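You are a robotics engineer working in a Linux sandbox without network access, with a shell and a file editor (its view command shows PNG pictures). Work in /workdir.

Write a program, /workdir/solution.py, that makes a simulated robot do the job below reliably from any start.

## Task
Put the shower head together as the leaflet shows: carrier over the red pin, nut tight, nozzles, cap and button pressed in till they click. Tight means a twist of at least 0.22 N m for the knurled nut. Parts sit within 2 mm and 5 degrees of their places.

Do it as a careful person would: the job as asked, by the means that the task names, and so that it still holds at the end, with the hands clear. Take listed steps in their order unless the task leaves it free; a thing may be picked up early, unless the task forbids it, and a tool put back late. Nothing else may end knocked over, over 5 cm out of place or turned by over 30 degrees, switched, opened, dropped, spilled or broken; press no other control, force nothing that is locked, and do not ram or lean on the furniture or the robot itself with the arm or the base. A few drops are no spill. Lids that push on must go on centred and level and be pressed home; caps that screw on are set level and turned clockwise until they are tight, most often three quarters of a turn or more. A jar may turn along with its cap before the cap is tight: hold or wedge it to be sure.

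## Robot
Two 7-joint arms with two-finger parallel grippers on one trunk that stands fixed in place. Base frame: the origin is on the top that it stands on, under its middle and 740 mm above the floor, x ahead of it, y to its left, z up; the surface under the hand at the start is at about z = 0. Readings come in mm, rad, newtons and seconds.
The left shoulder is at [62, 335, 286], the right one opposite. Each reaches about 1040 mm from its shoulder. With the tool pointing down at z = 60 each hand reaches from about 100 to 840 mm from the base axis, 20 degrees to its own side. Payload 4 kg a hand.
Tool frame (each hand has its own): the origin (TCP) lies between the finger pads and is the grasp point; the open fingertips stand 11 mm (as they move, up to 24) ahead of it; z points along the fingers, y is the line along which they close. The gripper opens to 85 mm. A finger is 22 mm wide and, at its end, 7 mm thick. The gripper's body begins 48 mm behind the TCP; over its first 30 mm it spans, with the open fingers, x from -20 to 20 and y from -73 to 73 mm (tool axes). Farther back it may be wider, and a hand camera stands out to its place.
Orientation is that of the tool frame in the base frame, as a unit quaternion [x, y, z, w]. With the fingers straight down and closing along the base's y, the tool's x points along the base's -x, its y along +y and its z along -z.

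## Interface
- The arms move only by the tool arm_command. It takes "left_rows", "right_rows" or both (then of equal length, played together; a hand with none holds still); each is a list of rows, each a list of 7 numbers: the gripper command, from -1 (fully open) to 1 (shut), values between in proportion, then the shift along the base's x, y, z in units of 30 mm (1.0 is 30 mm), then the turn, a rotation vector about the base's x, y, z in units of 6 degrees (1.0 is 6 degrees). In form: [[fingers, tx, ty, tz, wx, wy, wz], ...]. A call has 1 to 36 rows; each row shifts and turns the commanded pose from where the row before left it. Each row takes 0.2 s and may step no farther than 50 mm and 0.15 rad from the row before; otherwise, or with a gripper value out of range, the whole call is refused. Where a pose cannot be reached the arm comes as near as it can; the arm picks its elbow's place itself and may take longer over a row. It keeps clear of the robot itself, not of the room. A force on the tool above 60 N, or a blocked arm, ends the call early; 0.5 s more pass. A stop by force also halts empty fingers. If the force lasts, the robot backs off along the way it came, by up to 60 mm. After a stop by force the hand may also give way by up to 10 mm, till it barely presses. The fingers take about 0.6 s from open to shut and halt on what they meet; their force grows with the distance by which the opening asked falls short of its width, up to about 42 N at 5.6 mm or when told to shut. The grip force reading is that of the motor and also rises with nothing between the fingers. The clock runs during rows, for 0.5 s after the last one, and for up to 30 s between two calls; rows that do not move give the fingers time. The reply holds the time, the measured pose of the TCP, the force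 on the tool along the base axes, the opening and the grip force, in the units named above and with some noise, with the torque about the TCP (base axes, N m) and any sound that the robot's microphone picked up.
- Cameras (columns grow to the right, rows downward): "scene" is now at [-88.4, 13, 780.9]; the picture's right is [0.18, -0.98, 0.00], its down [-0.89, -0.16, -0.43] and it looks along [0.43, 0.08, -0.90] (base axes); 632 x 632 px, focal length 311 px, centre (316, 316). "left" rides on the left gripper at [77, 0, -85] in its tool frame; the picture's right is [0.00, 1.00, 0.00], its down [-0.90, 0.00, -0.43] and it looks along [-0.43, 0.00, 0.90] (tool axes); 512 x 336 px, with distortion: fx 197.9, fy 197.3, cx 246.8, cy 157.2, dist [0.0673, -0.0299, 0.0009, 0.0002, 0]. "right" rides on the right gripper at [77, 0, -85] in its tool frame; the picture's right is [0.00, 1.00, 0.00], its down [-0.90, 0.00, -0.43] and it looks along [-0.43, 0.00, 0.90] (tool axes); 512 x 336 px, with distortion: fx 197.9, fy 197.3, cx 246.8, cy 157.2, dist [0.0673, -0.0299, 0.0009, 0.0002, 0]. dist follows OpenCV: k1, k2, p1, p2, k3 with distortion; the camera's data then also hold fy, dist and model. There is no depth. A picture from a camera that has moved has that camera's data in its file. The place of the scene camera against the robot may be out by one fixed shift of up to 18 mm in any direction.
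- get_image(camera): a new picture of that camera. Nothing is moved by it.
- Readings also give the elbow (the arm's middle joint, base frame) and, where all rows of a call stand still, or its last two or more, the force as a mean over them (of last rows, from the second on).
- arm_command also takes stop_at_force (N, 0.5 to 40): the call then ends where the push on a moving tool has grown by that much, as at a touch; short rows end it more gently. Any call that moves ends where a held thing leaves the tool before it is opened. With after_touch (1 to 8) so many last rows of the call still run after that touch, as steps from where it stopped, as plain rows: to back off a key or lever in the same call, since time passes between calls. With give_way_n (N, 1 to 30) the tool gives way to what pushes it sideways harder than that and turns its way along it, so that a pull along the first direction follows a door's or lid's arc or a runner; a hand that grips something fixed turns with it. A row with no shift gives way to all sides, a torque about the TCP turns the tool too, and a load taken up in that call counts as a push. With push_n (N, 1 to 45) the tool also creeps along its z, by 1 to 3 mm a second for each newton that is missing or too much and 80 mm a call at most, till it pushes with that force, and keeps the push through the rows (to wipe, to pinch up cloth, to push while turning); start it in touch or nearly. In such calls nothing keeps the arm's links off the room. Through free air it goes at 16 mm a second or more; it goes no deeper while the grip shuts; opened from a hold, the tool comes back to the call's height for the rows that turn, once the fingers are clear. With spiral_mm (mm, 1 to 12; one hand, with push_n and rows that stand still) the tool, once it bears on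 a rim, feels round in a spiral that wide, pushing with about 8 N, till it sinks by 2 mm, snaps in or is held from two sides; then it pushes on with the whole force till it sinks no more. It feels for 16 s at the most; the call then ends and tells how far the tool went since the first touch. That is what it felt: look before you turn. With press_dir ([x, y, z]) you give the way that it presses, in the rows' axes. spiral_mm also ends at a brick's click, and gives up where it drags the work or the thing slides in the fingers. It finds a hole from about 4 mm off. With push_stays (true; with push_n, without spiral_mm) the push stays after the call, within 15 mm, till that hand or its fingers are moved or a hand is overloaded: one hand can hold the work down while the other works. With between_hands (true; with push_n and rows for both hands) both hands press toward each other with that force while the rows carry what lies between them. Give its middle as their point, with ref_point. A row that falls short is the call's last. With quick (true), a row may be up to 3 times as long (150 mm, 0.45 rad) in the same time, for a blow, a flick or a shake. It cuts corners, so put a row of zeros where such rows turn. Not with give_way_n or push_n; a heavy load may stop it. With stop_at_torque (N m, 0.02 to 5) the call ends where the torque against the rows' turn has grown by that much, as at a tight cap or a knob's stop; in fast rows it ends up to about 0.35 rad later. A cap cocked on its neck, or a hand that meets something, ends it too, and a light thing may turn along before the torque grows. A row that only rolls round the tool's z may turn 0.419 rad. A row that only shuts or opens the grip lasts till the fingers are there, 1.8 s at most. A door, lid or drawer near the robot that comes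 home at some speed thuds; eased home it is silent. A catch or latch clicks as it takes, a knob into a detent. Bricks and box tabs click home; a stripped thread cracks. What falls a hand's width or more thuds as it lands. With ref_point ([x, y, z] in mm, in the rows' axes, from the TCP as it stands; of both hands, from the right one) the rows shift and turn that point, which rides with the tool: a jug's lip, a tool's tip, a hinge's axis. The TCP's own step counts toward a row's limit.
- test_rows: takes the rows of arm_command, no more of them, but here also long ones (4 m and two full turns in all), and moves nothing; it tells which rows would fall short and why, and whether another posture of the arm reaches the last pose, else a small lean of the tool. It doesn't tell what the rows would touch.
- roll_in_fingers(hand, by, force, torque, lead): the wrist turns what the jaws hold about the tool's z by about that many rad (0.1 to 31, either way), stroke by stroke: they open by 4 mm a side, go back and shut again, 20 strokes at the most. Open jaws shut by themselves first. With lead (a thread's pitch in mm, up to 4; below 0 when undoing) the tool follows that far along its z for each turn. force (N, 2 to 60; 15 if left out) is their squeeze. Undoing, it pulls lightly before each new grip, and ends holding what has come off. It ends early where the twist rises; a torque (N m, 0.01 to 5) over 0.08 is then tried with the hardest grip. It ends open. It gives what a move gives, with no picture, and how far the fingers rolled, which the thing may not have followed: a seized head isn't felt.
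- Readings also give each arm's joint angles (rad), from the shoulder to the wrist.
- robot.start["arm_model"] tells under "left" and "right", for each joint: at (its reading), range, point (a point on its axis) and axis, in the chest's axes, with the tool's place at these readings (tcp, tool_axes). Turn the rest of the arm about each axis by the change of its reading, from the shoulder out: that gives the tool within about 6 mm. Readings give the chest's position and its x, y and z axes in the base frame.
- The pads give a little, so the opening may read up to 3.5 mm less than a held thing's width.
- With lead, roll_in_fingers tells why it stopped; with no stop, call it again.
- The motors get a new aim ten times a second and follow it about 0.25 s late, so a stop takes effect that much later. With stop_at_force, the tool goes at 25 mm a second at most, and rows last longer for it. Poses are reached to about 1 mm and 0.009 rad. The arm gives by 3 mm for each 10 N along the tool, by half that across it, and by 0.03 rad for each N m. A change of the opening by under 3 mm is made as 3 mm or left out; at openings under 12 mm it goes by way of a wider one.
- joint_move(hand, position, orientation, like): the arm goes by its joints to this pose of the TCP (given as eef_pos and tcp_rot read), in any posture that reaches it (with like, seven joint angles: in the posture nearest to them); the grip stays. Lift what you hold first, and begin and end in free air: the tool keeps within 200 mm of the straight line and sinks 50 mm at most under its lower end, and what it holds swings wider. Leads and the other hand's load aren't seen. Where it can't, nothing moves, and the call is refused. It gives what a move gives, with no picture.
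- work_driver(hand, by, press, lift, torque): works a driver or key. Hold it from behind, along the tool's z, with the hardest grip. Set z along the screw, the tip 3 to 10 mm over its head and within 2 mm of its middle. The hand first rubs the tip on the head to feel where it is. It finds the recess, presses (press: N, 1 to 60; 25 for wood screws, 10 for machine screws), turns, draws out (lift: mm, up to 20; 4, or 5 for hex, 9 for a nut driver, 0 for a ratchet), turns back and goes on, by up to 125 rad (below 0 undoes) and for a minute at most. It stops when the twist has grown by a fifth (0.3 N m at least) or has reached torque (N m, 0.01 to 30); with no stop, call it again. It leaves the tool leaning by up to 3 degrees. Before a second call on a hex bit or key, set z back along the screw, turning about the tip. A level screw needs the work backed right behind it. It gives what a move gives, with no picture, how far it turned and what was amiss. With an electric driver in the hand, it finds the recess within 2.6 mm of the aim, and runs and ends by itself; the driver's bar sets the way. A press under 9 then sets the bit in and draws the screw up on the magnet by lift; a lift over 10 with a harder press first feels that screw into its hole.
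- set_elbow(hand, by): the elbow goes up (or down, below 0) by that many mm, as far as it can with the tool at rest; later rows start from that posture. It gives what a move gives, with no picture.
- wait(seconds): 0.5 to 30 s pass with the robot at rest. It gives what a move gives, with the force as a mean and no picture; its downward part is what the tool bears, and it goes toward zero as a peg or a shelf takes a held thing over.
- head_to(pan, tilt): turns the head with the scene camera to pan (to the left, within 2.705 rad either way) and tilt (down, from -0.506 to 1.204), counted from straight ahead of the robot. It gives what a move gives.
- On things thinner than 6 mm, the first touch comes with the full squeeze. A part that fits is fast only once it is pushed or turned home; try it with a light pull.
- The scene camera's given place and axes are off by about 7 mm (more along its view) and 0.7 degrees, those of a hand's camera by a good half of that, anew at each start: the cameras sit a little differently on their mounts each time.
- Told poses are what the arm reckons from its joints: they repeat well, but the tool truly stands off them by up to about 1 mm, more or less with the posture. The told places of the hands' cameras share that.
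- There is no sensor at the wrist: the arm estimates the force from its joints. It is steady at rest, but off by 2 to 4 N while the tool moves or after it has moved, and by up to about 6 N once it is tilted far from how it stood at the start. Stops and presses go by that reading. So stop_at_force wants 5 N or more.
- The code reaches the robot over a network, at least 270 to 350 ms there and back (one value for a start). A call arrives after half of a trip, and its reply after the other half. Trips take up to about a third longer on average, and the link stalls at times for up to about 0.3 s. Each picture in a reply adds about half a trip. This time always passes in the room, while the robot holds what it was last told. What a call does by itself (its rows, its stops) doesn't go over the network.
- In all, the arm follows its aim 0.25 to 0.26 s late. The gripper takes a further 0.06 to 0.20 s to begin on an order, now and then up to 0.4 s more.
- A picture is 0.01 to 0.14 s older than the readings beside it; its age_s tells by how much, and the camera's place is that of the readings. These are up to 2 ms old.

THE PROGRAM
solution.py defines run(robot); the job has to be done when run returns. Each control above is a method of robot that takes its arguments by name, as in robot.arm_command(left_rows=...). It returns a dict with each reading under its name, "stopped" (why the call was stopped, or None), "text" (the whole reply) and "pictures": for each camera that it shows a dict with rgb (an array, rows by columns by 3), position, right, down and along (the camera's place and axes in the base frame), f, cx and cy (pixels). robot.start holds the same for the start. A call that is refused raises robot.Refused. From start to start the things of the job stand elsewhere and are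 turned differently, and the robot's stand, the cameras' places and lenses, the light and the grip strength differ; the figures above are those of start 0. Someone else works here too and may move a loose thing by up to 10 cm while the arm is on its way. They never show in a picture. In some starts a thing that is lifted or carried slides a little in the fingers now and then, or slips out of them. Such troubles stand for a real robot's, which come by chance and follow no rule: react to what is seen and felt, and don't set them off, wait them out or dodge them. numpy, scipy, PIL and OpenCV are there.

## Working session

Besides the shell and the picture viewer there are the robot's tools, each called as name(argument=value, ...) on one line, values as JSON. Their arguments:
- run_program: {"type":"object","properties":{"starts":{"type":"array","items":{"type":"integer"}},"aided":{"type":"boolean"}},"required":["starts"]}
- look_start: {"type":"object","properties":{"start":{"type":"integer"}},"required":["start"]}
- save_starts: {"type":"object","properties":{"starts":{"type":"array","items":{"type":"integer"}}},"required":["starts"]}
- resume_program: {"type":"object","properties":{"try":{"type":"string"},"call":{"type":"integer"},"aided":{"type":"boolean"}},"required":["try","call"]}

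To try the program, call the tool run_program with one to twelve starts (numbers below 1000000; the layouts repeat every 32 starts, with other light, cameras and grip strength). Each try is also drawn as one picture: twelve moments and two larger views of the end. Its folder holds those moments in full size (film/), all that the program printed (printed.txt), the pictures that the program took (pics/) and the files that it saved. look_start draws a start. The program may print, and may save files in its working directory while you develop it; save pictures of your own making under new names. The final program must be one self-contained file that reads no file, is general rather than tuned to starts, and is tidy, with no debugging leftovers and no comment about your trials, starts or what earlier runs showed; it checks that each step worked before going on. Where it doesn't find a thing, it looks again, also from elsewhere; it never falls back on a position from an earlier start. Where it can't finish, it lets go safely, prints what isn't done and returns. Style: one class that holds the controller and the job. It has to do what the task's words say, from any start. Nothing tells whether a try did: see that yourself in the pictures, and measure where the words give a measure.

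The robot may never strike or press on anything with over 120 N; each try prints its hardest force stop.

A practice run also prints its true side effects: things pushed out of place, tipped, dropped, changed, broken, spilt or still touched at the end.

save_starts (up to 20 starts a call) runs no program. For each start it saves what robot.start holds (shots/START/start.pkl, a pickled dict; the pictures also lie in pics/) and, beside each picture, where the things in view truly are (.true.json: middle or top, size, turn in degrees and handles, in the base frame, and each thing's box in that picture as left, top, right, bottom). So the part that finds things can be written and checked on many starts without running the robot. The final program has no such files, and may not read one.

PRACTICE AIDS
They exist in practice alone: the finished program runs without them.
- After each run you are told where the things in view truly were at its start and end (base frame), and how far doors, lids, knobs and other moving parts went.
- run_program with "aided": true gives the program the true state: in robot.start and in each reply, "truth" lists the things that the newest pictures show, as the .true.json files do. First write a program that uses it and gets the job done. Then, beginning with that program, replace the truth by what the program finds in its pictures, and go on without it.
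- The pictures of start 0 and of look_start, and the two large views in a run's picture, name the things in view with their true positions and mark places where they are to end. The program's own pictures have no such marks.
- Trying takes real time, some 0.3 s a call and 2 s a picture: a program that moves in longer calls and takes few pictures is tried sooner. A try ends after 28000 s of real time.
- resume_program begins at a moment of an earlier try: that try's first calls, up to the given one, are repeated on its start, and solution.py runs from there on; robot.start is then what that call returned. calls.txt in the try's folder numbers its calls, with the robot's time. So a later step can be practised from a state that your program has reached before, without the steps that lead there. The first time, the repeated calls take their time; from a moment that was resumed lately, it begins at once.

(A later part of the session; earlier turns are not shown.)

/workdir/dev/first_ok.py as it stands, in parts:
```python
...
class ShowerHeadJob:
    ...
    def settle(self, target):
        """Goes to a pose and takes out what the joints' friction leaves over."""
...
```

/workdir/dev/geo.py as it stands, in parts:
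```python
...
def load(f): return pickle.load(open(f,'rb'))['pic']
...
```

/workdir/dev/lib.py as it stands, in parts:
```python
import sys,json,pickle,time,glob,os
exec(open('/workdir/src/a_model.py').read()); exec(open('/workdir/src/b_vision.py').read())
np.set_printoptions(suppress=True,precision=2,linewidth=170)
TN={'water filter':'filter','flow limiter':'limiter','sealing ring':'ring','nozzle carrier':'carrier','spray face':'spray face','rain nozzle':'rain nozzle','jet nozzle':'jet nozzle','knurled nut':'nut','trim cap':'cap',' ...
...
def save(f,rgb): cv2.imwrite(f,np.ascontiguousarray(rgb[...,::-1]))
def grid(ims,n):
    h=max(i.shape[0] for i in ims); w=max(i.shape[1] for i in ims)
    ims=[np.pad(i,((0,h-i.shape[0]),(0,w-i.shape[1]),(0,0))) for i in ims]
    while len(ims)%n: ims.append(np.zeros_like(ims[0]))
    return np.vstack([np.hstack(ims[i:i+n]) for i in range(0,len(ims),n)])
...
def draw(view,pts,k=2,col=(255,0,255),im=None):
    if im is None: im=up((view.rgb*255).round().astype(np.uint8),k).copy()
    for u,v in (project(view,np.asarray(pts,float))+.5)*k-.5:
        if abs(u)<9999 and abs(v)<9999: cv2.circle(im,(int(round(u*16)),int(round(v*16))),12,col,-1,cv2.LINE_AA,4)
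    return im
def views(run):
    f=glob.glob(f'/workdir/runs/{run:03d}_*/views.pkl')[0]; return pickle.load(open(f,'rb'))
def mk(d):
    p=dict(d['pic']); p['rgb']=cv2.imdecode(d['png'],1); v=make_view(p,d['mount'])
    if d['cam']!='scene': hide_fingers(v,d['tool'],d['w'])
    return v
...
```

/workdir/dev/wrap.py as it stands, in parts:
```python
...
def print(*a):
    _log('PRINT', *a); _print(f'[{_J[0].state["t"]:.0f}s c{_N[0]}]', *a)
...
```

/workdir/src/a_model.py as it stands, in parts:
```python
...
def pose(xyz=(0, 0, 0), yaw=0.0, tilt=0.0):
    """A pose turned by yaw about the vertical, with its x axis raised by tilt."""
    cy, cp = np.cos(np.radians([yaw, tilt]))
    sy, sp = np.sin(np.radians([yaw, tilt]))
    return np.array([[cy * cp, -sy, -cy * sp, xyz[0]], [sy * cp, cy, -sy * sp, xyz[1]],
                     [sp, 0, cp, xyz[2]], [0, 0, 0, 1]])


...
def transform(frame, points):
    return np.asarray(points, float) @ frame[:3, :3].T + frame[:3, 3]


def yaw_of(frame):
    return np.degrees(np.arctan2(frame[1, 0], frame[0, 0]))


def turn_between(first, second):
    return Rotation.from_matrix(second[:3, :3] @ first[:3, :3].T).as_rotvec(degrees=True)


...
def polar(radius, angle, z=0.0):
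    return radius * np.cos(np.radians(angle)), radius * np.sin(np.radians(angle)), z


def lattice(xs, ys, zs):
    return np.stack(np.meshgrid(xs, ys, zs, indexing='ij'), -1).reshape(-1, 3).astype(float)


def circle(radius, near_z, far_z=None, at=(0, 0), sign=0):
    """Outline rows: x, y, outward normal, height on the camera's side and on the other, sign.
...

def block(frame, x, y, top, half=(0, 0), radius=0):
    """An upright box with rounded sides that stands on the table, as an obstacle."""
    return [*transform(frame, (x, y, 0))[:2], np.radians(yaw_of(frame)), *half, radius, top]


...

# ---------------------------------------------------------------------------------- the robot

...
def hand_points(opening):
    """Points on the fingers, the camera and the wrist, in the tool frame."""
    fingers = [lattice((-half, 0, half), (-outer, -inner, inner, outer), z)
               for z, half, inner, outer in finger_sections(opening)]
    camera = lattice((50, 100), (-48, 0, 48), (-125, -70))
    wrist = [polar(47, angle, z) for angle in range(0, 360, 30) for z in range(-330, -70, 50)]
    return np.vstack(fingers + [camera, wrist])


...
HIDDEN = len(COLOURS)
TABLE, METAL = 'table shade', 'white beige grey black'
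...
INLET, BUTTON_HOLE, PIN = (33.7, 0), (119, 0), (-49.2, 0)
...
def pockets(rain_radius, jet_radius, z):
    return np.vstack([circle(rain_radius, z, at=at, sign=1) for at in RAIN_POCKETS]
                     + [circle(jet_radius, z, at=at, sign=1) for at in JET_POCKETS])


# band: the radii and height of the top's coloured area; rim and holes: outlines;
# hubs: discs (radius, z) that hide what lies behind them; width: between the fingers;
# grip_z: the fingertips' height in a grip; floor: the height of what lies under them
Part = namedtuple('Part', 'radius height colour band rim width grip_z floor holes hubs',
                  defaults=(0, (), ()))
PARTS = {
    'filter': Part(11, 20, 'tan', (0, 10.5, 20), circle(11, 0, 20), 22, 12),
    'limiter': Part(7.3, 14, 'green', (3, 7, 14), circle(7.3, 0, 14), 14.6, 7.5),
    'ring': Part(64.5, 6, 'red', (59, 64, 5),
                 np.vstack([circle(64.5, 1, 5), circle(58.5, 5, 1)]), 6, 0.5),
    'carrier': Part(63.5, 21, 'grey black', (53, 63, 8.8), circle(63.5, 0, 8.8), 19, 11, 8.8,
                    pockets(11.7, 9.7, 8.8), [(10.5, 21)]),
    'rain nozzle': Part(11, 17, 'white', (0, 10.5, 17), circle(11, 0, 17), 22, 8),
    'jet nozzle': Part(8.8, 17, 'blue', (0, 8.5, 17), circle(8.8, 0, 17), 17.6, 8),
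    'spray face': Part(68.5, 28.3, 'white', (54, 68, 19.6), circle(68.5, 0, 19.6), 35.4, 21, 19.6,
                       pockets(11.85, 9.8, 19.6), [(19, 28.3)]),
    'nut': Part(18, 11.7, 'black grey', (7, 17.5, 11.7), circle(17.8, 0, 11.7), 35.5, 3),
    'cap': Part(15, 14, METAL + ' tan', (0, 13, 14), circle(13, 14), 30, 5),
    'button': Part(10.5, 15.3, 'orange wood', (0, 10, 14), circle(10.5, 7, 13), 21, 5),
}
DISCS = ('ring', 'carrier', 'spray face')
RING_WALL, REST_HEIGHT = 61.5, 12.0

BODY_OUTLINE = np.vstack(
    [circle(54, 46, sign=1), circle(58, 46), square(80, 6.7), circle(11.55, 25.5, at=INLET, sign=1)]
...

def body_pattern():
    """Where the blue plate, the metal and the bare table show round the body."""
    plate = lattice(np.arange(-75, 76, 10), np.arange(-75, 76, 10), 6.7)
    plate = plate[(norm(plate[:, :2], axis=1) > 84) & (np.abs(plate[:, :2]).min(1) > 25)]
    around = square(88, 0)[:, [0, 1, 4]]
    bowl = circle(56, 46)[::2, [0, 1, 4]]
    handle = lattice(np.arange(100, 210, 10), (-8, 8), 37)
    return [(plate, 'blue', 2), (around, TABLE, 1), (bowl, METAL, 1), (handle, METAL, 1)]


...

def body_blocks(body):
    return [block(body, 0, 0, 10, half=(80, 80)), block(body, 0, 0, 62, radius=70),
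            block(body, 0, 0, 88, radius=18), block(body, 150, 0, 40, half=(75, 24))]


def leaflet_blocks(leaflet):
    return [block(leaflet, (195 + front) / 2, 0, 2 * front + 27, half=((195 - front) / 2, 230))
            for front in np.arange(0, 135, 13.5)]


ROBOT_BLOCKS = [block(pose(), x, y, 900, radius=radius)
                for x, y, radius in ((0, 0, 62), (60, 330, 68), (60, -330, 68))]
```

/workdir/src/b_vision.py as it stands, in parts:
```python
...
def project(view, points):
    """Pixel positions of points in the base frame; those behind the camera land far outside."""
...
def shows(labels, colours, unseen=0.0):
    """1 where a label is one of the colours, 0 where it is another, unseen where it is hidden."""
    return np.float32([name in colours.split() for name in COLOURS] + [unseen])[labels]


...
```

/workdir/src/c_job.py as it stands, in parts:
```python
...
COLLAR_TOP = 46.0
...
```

View /workdir/v/a.png

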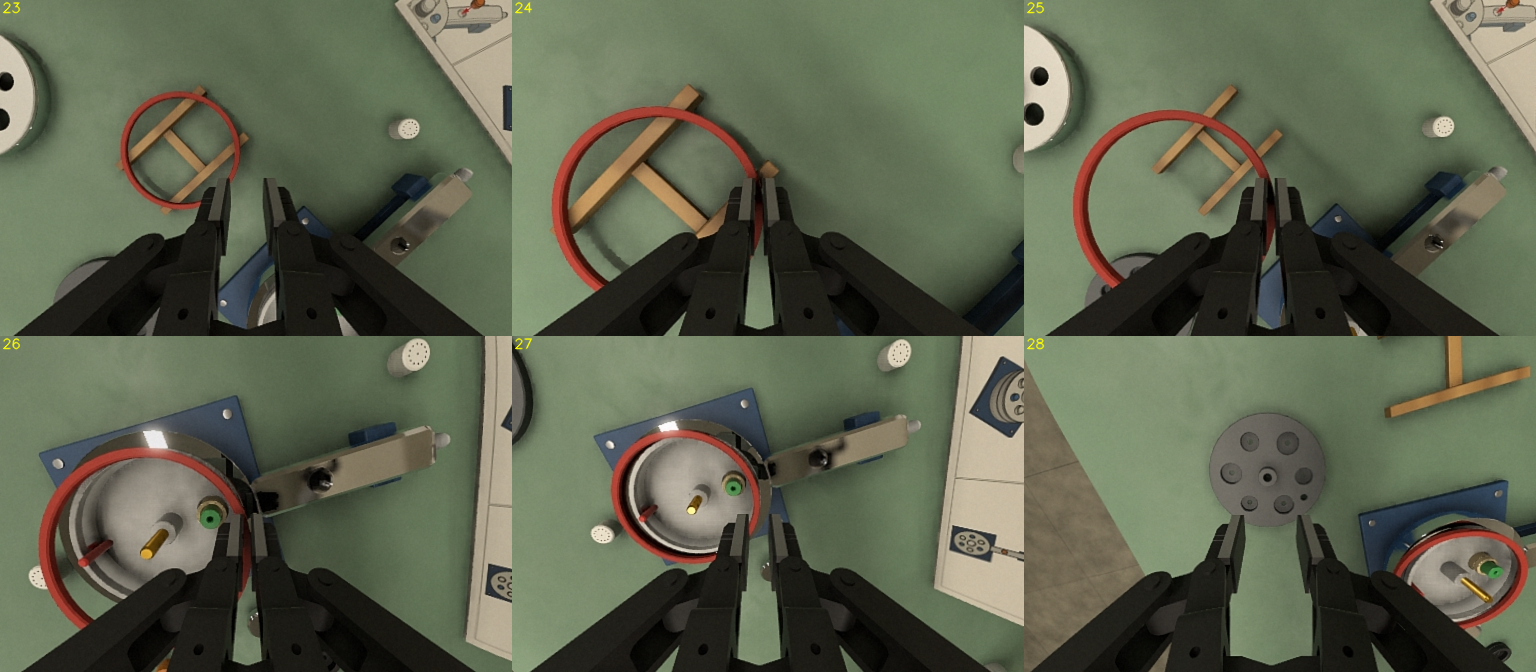

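```bash
cd /workdir && cat > dev/m4.py <<'EOF'
exec(open('/workdir/dev/lib.py').read())
V=pickle.load(open('/workdir/runs/018_start11/views.pkl','rb'))
cal=[d for d in V if 'calibrate' in d['stack']]
last=[d for d in V if d['cam']=='left' and d['body'] is not None][0]
body=last['body']; ims=[]
for d in cal[6:12]:
    d=dict(d); d['mount']=last['mount']; v=mk(d)
    def box(x0,x1,h,z): 
        t=np.linspace(0,1,30); return np.vstack([np.c_[x0+(x1-x0)*t,np.full(30,s*h),np.full(30,z)] for s in(-1,1)]+[np.c_[np.full(30,x),h*(2*t-1),np.full(30,z)] for x in(x0,x1)])
    im=draw(v,transform(body,box(66,205,15,37.6)),2)
    im=draw(v,transform(body,box(160,180,24,20)),2,(255,255,0),im)
    im=draw(v,transform(body,circle(65,40)[:,[0,1,4]]),2,(0,255,255),im)
    im=draw(v,transform(body,circle(70,6.7)[:,[0,1,4]]),2,(255,128,0),im)
    ims.append(im)
save('v/a.png',grid([ims[i][:560] for i in (0,2,4,5)],2))
EOF
python3 dev/m4.py
```

```text
(no output)
```

View /workdir/v/a.png

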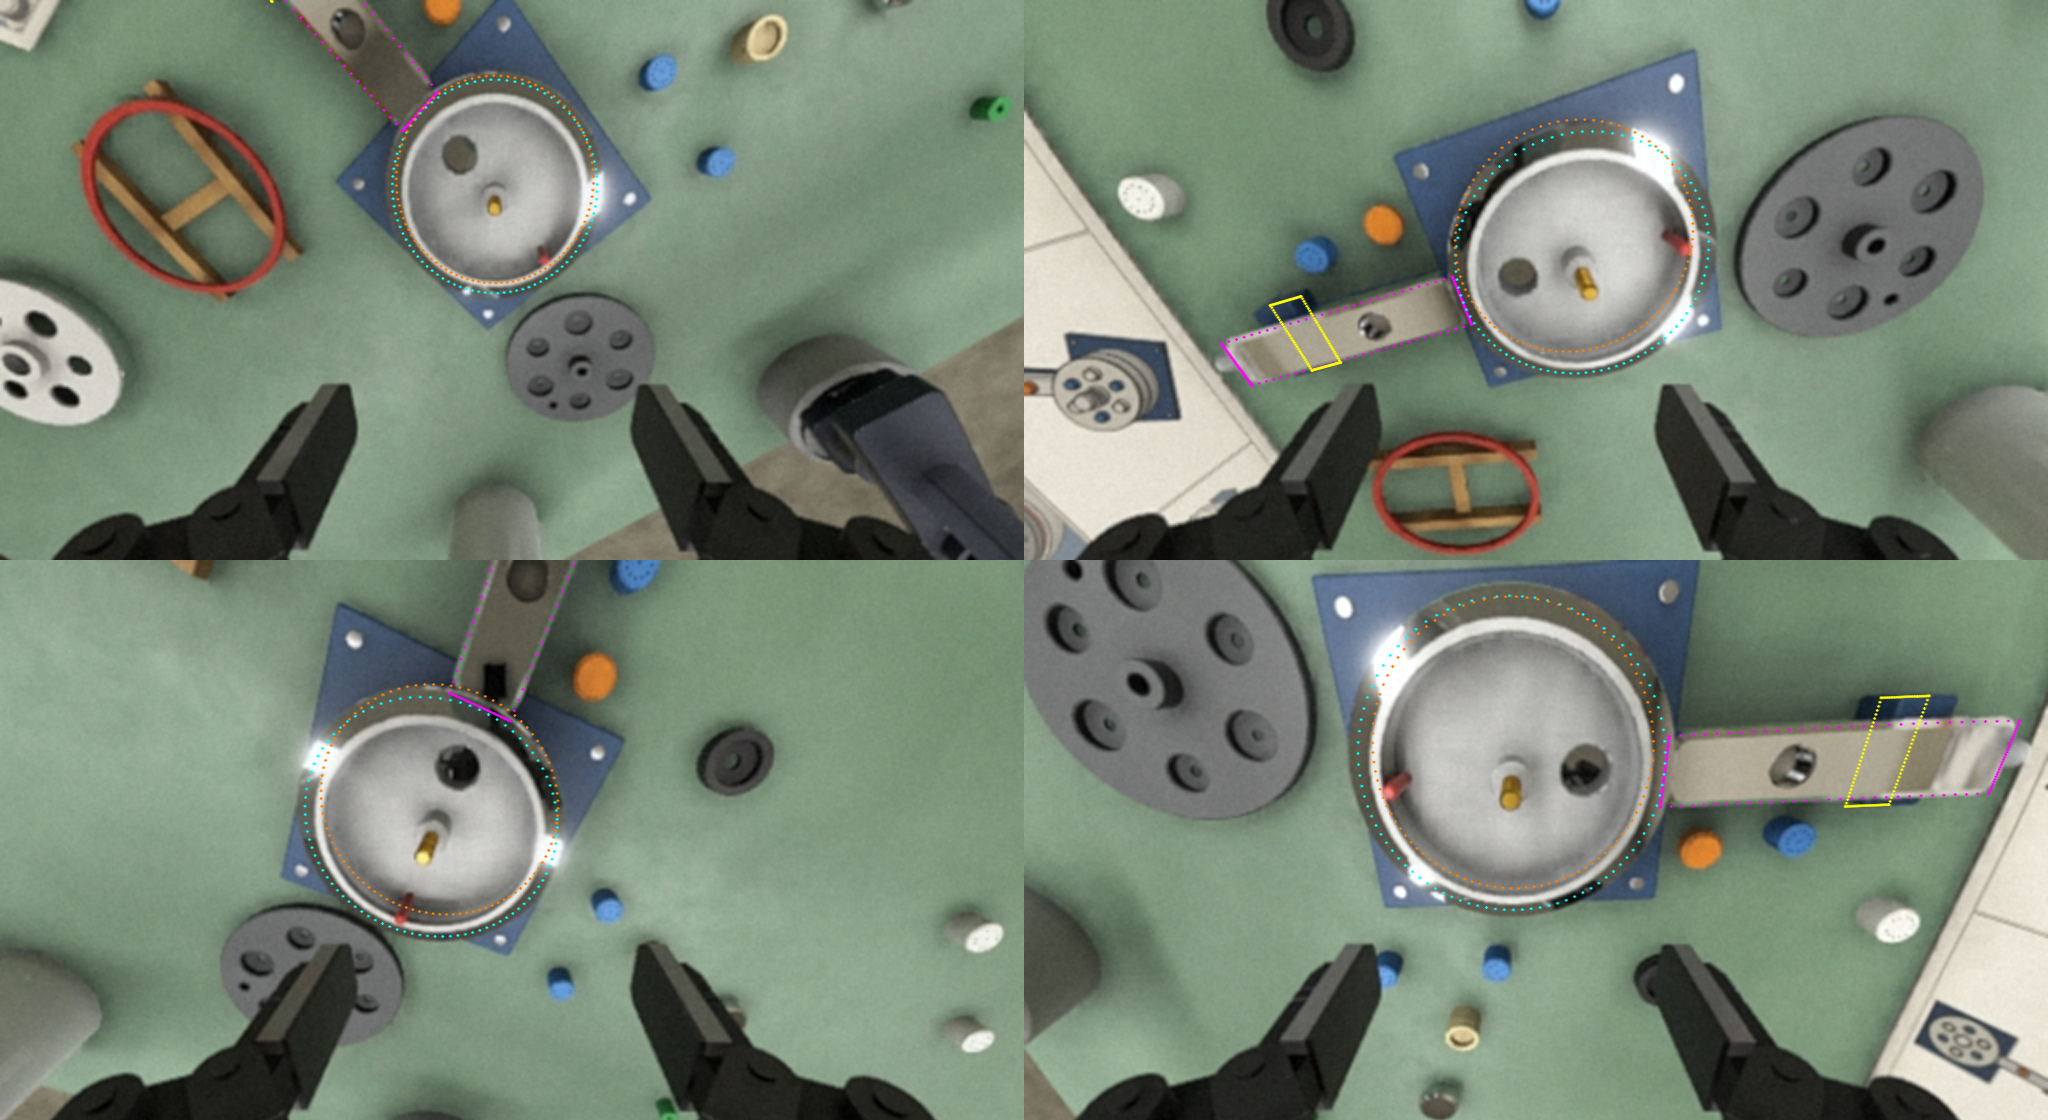

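```bash
cd /workdir && cat > dev/slides.py <<'EOF'
import sys,re,glob,numpy as np
for d in sys.argv[1:]:
  for f in sorted(glob.glob(f'/workdir/runs/{d}*/log.txt')):
    seq=[];name='';out=[]
    def flush():
        global seq
        if len(seq)>1:
            a=np.array(seq); dd=a-a[0]
            if np.abs(dd[:,:3]).max()>1.7 or np.abs(dd[:,3]).max()>1.5: out.append(f'{name}:{a.tolist()}')
        seq=[]
    for l in open(f):
        w=l.split()
        if w[0]=='pick': flush(); name=w[1]
        if w[0]=='true': seq.append([float(x) for x in w[1:]])
    flush()
    for o in out: print(f.split('/')[-2],o.replace(' ',''))
EOF
python3 dev/slides.py 016 017 018 | cut -c1-200
```

```text
017_start8 ring:[[0.1,0.7,0.0,0.0],[-0.6,0.6,0.0,0.0],[1.2,-0.7,1.8,0.0]]
018_start10 rain:[[0.8,-0.1,-0.5,0.0],[0.6,-0.4,0.3,0.0],[-1.0,0.4,0.2,0.0]]
018_start10 jet:[[-0.3,0.5,-0.5,0.0],[-0.2,0.4,0.5,0.0],[-2.3,0.8,0.5,0.0]]
018_start10 jet:[[1.2,-0.4,-0.5,0.0],[1.2,-0.6,0.8,0.0],[-0.8,-0.3,0.1,0.0]]
018_start14 jet:[[1.0,1.0,-0.5,0.0],[-0.8,0.9,-0.1,0.0],[0.0,0.5,0.0,0.0]]
018_start15 ring:[[-6.5,1.2,-2.7,0.0],[-7.5,-4.3,5.0,2.0],[-5.1,-4.0,-1.4,9.0]]
018_start37 button:[[-0.1,0.3,-0.4,0.0],[-0.4,-0.8,0.4,0.0],[-0.3,-0.2,1.4,0.0]]
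018_start39 filter:[[0.0,0.9,-0.0,0.0],[-1.1,0.5,0.4,0.0],[-0.9,-1.6,-0.9,0.0]]
018_start39 jet:[[2.1,0.1,-0.5,0.0],[0.8,0.1,0.5,0.0],[-0.3,0.2,0.0,0.0]]
018_start39 jet:[[2.6,-0.2,-0.5,1.0],[0.4,0.3,0.5,1.0]]
018_start44 cap:[[0.4,-0.4,0.3,0.0],[2.9,0.1,-1.1,0.0]]
```

```bash
cd /workdir && cat > dev/slides.py <<'EOF'
exec(open('/workdir/dev/lib.py').read())
for d in sys.argv[1:]:
  for f in sorted(glob.glob(f'/workdir/runs/{d}*/views.pkl')):
    V=pickle.load(open(f,'rb')); seq=[]; name=None
    for v in V+[dict(held=None,cam='left')]:
        if v['cam']=='scene': continue
        if v['held']!=name and seq:
            a=np.array(seq); dd=a-a[0]
            if np.abs(dd[:,:3]).max()>1.6 or np.abs(dd[:,3]).max()>1.5: print(f.split('/')[-2],name,str(a.round(1).tolist()).replace(' ',''))
            seq=[]
        name=v['held']
        if name:
            c=transform(v['tool']@v['hold'],(0,0,PARTS[name].height/2))
            T=[t for t in v['truth'] or [] if TN.get(t['name'])==name and norm(t['centre']-c)<30]
            if T:
                t=min(T,key=lambda t:norm(t['centre']-c)); seq.append([*transform(inv(v['tool']),t['centre']),t['tilt']])
EOF
python3 dev/slides.py 016 017 018 | cut -c1-200
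```

```text
016_start1 carrier [[-1.4,1.0,24.8,0.0],[0.5,1.3,24.1,0.0],[0.0,1.5,25.5,0.0]]
016_start1 rain nozzle [[-1.6,0.8,23.9,0.0],[-1.0,-0.2,24.4,0.0],[0.1,1.8,24.1,0.0]]
016_start1 jet nozzle [[0.1,-1.4,23.6,0.0],[0.3,-1.1,24.7,0.0],[-0.3,1.5,24.1,0.0]]
016_start12 cap [[-3.0,-0.8,21.7,179.0],[-2.0,-1.5,24.5,173.0],[-2.5,-1.6,24.4,173.0]]
016_start2 jet nozzle [[1.3,0.0,23.6,0.0],[2.5,-0.2,23.8,0.0],[1.3,-0.6,26.2,0.0]]
016_start2 button [[0.5,-0.5,21.3,0.0],[0.3,-0.3,22.1,0.0],[-1.2,0.3,22.6,0.0]]
017_start8 ring [[0.2,62.2,21.8,0.0],[-0.5,62.1,21.8,0.0],[1.3,60.8,23.6,0.0]]
018_start10 rain nozzle [[0.8,-0.1,22.9,0.0],[0.6,-0.4,23.7,0.0],[-1.1,0.4,23.6,0.0]]
018_start10 jet nozzle [[0.8,-0.4,23.3,0.0],[0.8,-0.6,24.6,0.0],[-1.2,-0.3,23.9,0.0]]
018_start11 jet nozzle [[-1.8,-0.2,23.8,1.0],[-1.8,-0.3,24.7,1.0],[-1.2,-1.9,24.7,1.0]]
018_start15 ring [[-11.7,-60.3,21.6,0.0],[-14.6,-60.5,22.8,2.0],[-14.7,-60.6,20.4,9.0]]
018_start37 button [[0.3,0.3,21.4,0.0],[0.0,-0.8,22.1,0.0],[0.1,-0.2,23.1,0.0]]
018_start39 filter [[0.0,0.9,26.5,0.0],[-1.1,0.5,26.9,0.0],[-0.8,-1.6,25.6,0.0]]
018_start44 cap [[-5.8,-0.4,22.8,0.0],[-3.3,0.1,21.4,0.0]]
```

```bash
cd /workdir && cp -r src src_v1 && python3 - <<'EOF'
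import re
s=open('src/a_model.py').read()

s=s.replace('''def turn_between(''','''def tilt_of(frame):
    return np.degrees(np.arccos(np.clip(frame[2, 2], -1, 1)))


def turn_between(''')

a=s.index('def block('); b=s.index('# ---------------------------------------------------------------------------------- the robot')
s=s[:a]+'''def block(frame, x, y, top, half=(0, 0), radius=0, bore=-1e3):
    """An obstacle that stands on the table: a box with rounded sides, a cylinder or a tube."""
    return [*transform(frame, (x, y, 0))[:2], np.radians(yaw_of(frame)), *half, radius, bore, top]


def gaps(points, blocks):
    """For each obstacle, how near the points come to it; below 0 if one lies inside."""
    x, y, yaw, half_x, half_y, radius, bore, top = np.array(blocks).T[:, :, None]
    dx, dy = points[:, 0] - x, points[:, 1] - y
    along = np.abs(dx * np.cos(yaw) + dy * np.sin(yaw)) - half_x
    across = np.abs(dy * np.cos(yaw) - dx * np.sin(yaw)) - half_y
    beside = np.hypot(along.clip(0), across.clip(0)) + np.maximum(along, across).clip(None, 0)
    return np.maximum(np.maximum(beside - radius, bore - beside), points[:, 2] - top).min(1)


def clearance(points, blocks):
    return gaps(points, blocks).min()


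'''+s[b:]

s=s.replace('''    fingers = [lattice((-half, 0, half), (-outer, -inner, inner, outer), z)
''','''    fingers = [lattice(np.linspace(-half, half, 5), (-outer, -inner, inner, outer), z)
''')

a=s.index('# band: the radii'); b=s.index("DISCS = (")
s=s[:a]+'''# band: the radii and height of the top's coloured area; rim and holes: outlines;
# hubs: discs (radius, z) that hide what lies behind them; width: between the fingers;
# grip: the least, the usual and the greatest height of the fingertips in a grip;
# profile: the circles (radius, z) that bound a part that is no plain cylinder
Part = namedtuple('Part', 'radius height colour band rim width grip holes hubs profile',
                  defaults=((), (), ()))
PARTS = {
    'filter': Part(11, 20, 'tan', (0, 10.5, 20), circle(11, 0, 20), 22, (3, 12, 16)),
    'limiter': Part(7.3, 14, 'green', (3, 7, 14), circle(7.3, 0, 14), 14.6, (3, 7.5, 10.5)),
    'ring': Part(64.5, 6, 'red', (59, 64, 5),
                 np.vstack([circle(64.5, 1, 5), circle(58.5, 5, 1)]), 6, (1.2, 1.2, 2.5)),
    'carrier': Part(63.5, 21, 'grey black', (53, 63, 8.8), circle(63.5, 0, 8.8), 19, (11, 11, 15),
                    pockets(11.7, 9.7, 8.8), [(10.5, 21)], [(63.5, 0), (63.5, 8.8)]),
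    'rain nozzle': Part(11, 17, 'white', (0, 10.5, 17), circle(11, 0, 17), 22, (3, 8, 13)),
    'jet nozzle': Part(8.8, 17, 'blue', (0, 8.5, 17), circle(8.8, 0, 17), 17.6, (3, 8, 13)),
    'spray face': Part(68.5, 28.3, 'white', (54, 68, 19.6), circle(68.5, 0, 19.6), 35.4, (21, 21, 24),
                       pockets(11.85, 9.8, 19.6), [(19, 28.3)], [(68.5, 0), (68.5, 19.6)]),
    'nut': Part(18, 11.7, 'black grey', (7, 17.5, 11.7), circle(17.8, 0, 11.7), 35.5, (3, 3, 8.5)),
    'cap': Part(15, 14, METAL + ' tan', (0, 13, 14), circle(13, 14), 30, (3, 5, 9),
                profile=[(12, 0), (15, 7), (15, 12), (13, 14)]),
    'button': Part(10.5, 15.3, 'orange wood', (0, 10, 14), circle(10.5, 7, 13), 21, (3, 5, 9.5),
                   profile=[(8.2, 0), (10.5, 7), (10.5, 13), (6, 15.3)]),
}
'''+s[b:]

s=s.replace('''def body_pattern():''','''def hull_points(name):
    """Points round a part, counted from its middle."""
    part = PARTS[name]
    profile = part.profile or [(part.radius, 0), (part.radius, part.height)]
    return np.array([polar(radius, angle, z - part.height / 2) for radius, z in profile
                     for angle in range(0, 360, 10 if name in DISCS else 24)])


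def lying(name, centre, yaw, tilt):
    """The pose of a part that has its middle at centre."""
    return pose(centre, yaw, tilt) @ pose((0, 0, -PARTS[name].height / 2))


def underside(name, frame):
    """The height of a part's lowest point."""
    return transform(frame, hull_points(name) + (0, 0, PARTS[name].height / 2))[:, 2].min()


def body_pattern():''')

a=s.index('def body_blocks'); b=s.index('ROBOT_BLOCKS')
s=s[:a]+'''def body_blocks(body):
    """The plate and its screws, the bowl, its wall, the stud, the pin and the handle."""
    return [block(body, 0, 0, 7, half=(80, 80)),
            *(block(body, *at, 10, radius=5) for at in product((-68, 68), repeat=2)),
            block(body, 0, 0, 26.5, radius=70), block(body, 0, 0, 40, radius=70, bore=54),
            block(body, 0, 0, COLLAR_TOP, radius=58, bore=54), block(body, 0, 0, 46, radius=8),
            block(body, 0, 0, 73, radius=5), block(body, *PIN, 56, radius=5),
            block(body, 145, 0, 38, half=(80, 16)), block(body, 172, 0, 22, half=(19, 26))]


def part_blocks(name, frame):
    part = PARTS[name]
    x, y, z = transform(frame, (0, 0, part.height / 2))
    points = (x, y, z) + hull_points(name) @ frame[:3, :3].T
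    radius = norm(points[:, :2] - (x, y), axis=1).max()
    return [block(pose(), x, y, points[:, 2].max(), radius=radius, bore=58 if name == 'ring' else -1e3),
            *(block(frame, 0, 0, frame[2, 3] + top, radius=hub) for hub, top in part.hubs)]


def leaflet_blocks(leaflet):
    """The sloping leaflet, and all that is behind it."""
    return [*(block(leaflet, (195 + front) / 2, 0, 2 * front + 27, half=((195 - front) / 2, 230))
              for front in np.arange(0, 135, 13.5)), block(leaflet, 700, 0, 2000, half=(500, 2000))]


'''+s[b:]
s=s.replace("RING_WALL, REST_HEIGHT = 61.5, 12.0","RING_WALL, REST_HEIGHT, COLLAR_TOP = 61.5, 12.0, 46.0")
open('src/a_model.py','w').write(s)

s=open('src/b_vision.py').read()
s=s.rstrip('\n')+'''


RAYS = np.array([polar(1, angle)[:2] for angle in range(0, 360, 15)], np.float32)


def silhouette_fit(views, name, lies, blur):
    """How well the pictures show a part that lies as each row says: its middle and its axis."""
    centres, axes = lies[:, :3], lies[:, 3:]
    across = np.cross(axes, (0.6, 0.8, 0.03))
    across /= norm(across, axis=1, keepdims=True)
    points = centres[:, None] + hull_points(name) @ np.stack([across, np.cross(axes, across), axes], 1)
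    total = 0
    for view in views:
        middle = project(view, centres)[:, None]
        spans = (np.float32(project(view, points) - middle) @ RAYS.T).max(1)
        radii = (spans[:, None] / (RAYS @ RAYS.T).clip(0.01)).min(2)
        step = view.lens[0] / norm(centres - view.camera[:3, 3], axis=1, keepdims=True)
        layers = np.dstack([shows(view.labels, PARTS[name].colour), view.labels != HIDDEN])
        layers = cv2.resize(layers, None, fx=0.5, fy=0.5, interpolation=cv2.INTER_AREA)
        layers, rgb = (cv2.GaussianBlur(image, (0, 0), blur) for image in (layers, view.rgb))
        depth = 3 * step if name == 'ring' else 0.8 + blur
        inner, core, outer = (np.float32(middle + radius[..., None] * RAYS) for radius in (
            radii - depth, radii - (3 if name == 'ring' else 5) * step, radii + 0.8 + blur))
        inside, deeper, outside = (cv2.remap(layers, at, None, cv2.INTER_LINEAR)
                                   for at in (inner, core, outer))
        edge = norm(cv2.remap(rgb, inner, None, cv2.INTER_LINEAR)
                    - cv2.remap(rgb, outer, None, cv2.INTER_LINEAR), axis=2)
        fit = 0.35 * (inside + deeper)[..., 0] - 0.5 * outside[..., 0] + 0.3 * np.tanh(edge / 0.15)
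        total += np.mean(0.3 + (fit - 0.3) * inside[..., 1] * outside[..., 1], axis=1)
    return total / len(views)


def on_table(name, lies):
    """The nearest ways in which a part can rest on the table."""
    part, lies = PARTS[name], lies.copy()
    tilts = np.array([0, 70, 90, 180] if part.profile else [0, 90, 180])
    tilt = tilts[np.abs(np.degrees(np.arccos(lies[:, 5:])) - tilts).argmin(1)]
    for each in tilts:
        lies[tilt == each, 2] = -underside(name, lying(name, (0, 0, 0), 0, each))
    lies[:, 3:5] *= (np.sin(np.radians(tilt)) / (norm(lies[:, 3:5], axis=1) + 1e-9))[:, None]
    lies[:, 5] = np.cos(np.radians(tilt))
    return lies


def find_lie(views, name, centre, reach, settle):
    """The pose within reach of centre that fits best, of those that settle allows, and its fit."""
    random = np.random.default_rng(0)
    count = int(min(1500 + 3 * reach ** 2, 20000))
    lies = np.hstack([centre + random.uniform(-reach, reach, (count, 3)), random.normal(size=(count, 3))])
    lies[:, 2] = random.uniform(max(centre[2] - reach, 4), min(centre[2] + reach, 95), count)
    if name in DISCS:
        lies[:, 5] = 4
    scale = np.repeat([1, 1 / PARTS[name].radius], 3)
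    for spread in (4, 4, 3, 3, 2, 2, 1.5, 1.5, 1, 0.7, 0.5, 0.3):
        lies[:, 3:] /= norm(lies[:, 3:], axis=1, keepdims=True)
        lies = settle(lies)
        fits = silhouette_fit(views, name, lies, max(0.7 * spread, 0.6))
        best = lies[np.argsort(-fits)[:40]]
        lies = np.vstack([best, np.repeat(best, 20, 0) + spread * scale * random.normal(size=(800, 6))])
    x, y, z = best[0, 3:]
    return lying(name, best[0, :3], *np.degrees([np.arctan2(-y, -x), np.arccos(z)])), fits.max()


'''
open('src/b_vision.py','w').write(s)
EOF
grep -n "grip_z\|\.floor" src/*.py | head
```

```text
src/c_job.py:46:    height = min(part.grip_z, part.floor + 3) if tilt else part.grip_z
```

```bash
cd /workdir && grep -h -A1 -B2 'roll_' runs/018_start10/log.txt runs/017_start7/log.txt | cut -c1-420; grep -rh "twist" runs/018_start10/calls.txt | cut -c1-600 | head -3; python3 - <<'EOF'
import glob,re,collections,numpy as np
Q=collections.defaultdict(list)
for f in glob.glob('/workdir/runs/01[678]*/log.txt'):
    if 'start5/' in f or 'start7/' in f or 'start12/' in f: continue
    ctx=''
    for l in open(f):
        w=l.split()
        if not l.startswith(' '): ctx=' '.join(w[:2])
        elif w[0]=='fit' and ctx.startswith(('pick','check_seat')): Q[ctx].append(float(w[-1][1:]))
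for k in sorted(Q): print(k,len(Q[k]),np.sort(Q[k])[:5],np.median(Q[k]))
EOF
```

```text
screw_on 
  c283 470s l arm_c {'stop_at_force': 10} [265.8  99.7  98.3 -45.    0.1] F [0 0 2] w 34.8    err [0.1 0.3 0.4]
  c284 537s l roll_ {'by': 30, 'force': 30, 'torque': 0.35, 'lead': 1.25} [264.9  99.7  94.3  74.5   0.4] F [0 1 3] w 52.0 q [-0.   0.8 -1.3  2.2  1.   1.   3. ]  ['fingers rolled: 16.755', 'strokes: 6']
  c285 563s l roll_ {'by': 30, 'force': 30, 'torque': 0.35, 'lead': 1.25} [ 265.4   99.6   93.1 -173.6    0.2] F [-1 -1  0] w 52.5 q [ 0.2  0.5 -0.9  2.2  0.7  0.7  1.5] STOP the twist at the wrist rose to the torque asked for ['fingers rolled: 1.972', 'strokes: 3', 'stopped: the twist at the wrist rose to the torque asked for']
  c286 565s l arm_c  [ 265.    99.6  118.2 -173.6    0.2] F [-1 -1 -2] w 52.5    err [-0.4  0.   0.1]
--
screw_on 
  c345 574s l arm_c {'stop_at_force': 10} [314.7   0.7  97.2 -45.    0. ] F [ 0 -1  1] w 35.3    err [ 0.   0.4 -0.5]
  c346 640s l roll_ {'by': 30, 'force': 30, 'torque': 0.35, 'lead': 1.25} [315.    0.8  96.3  94.9   0.7] F [0 0 0] w 53.3 q [ 0.2  0.9 -1.1  1.9  0.9  1.   2.9]  ['fingers rolled: 16.406', 'strokes: 6']
  c347 702s l roll_ {'by': 30, 'force': 30, 'torque': 0.35, 'lead': 1.25} [313.7   2.1  97.7  94.5   1.2] F [-1 -2  1] w 52.1 q [ 0.2  0.9 -1.2  1.9  0.9  1.1  2.9]  ['fingers rolled: 12.566', 'strokes: 5']
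  c348 763s l roll_ {'by': 30, 'force': 30, 'torque': 0.35, 'lead': 1.25} [314.3   3.9 100.   94.5   1.7] F [-1 -1  0] w 52.1 q [ 0.2  0.9 -1.2  1.9  0.9  1.1  2.9]  ['fingers rolled: 12.566', 'strokes: 5']
  c349 764s l arm_c  [314.7   3.5 124.8  94.5   1.7] F [-1 -1 -1] w 52.1    err [ 0.4 -0.4 -0.2]
check_seat carrier 15 [0.53 0.85 0.88 0.89 0.91] 0.93
check_seat ring 15 [0.45 0.55 0.66 0.76 0.77] 0.82
check_seat spray 14 [0.75 0.75 0.75 0.76 0.76] 0.775
pick button 11 [0.58 0.58 0.67 0.75 0.75] 0.75
pick cap 14 [0.67 0.7  0.74 0.74 0.81] 0.91
pick carrier 22 [0.71 0.73 0.83 0.84 0.84] 0.855
pick filter 16 [0.8  0.88 0.88 0.92 1.  ] 1.0
pick jet 43 [0.45 0.5  0.5  0.55 0.55] 0.64
pick limiter 13 [0.55 0.55 0.7  0.7  0.75] 0.8
pick nut 14 [0.97 1.   1.   1.   1.  ] 1.0
pick rain 44 [0.6  0.6  0.76 0.76 0.8 ] 0.92
pick ring 12 [0.88 0.89 0.91 0.91 0.92] 0.925
pick spray 20 [0.99 1.   1.   1.   1.  ] 1.0
```

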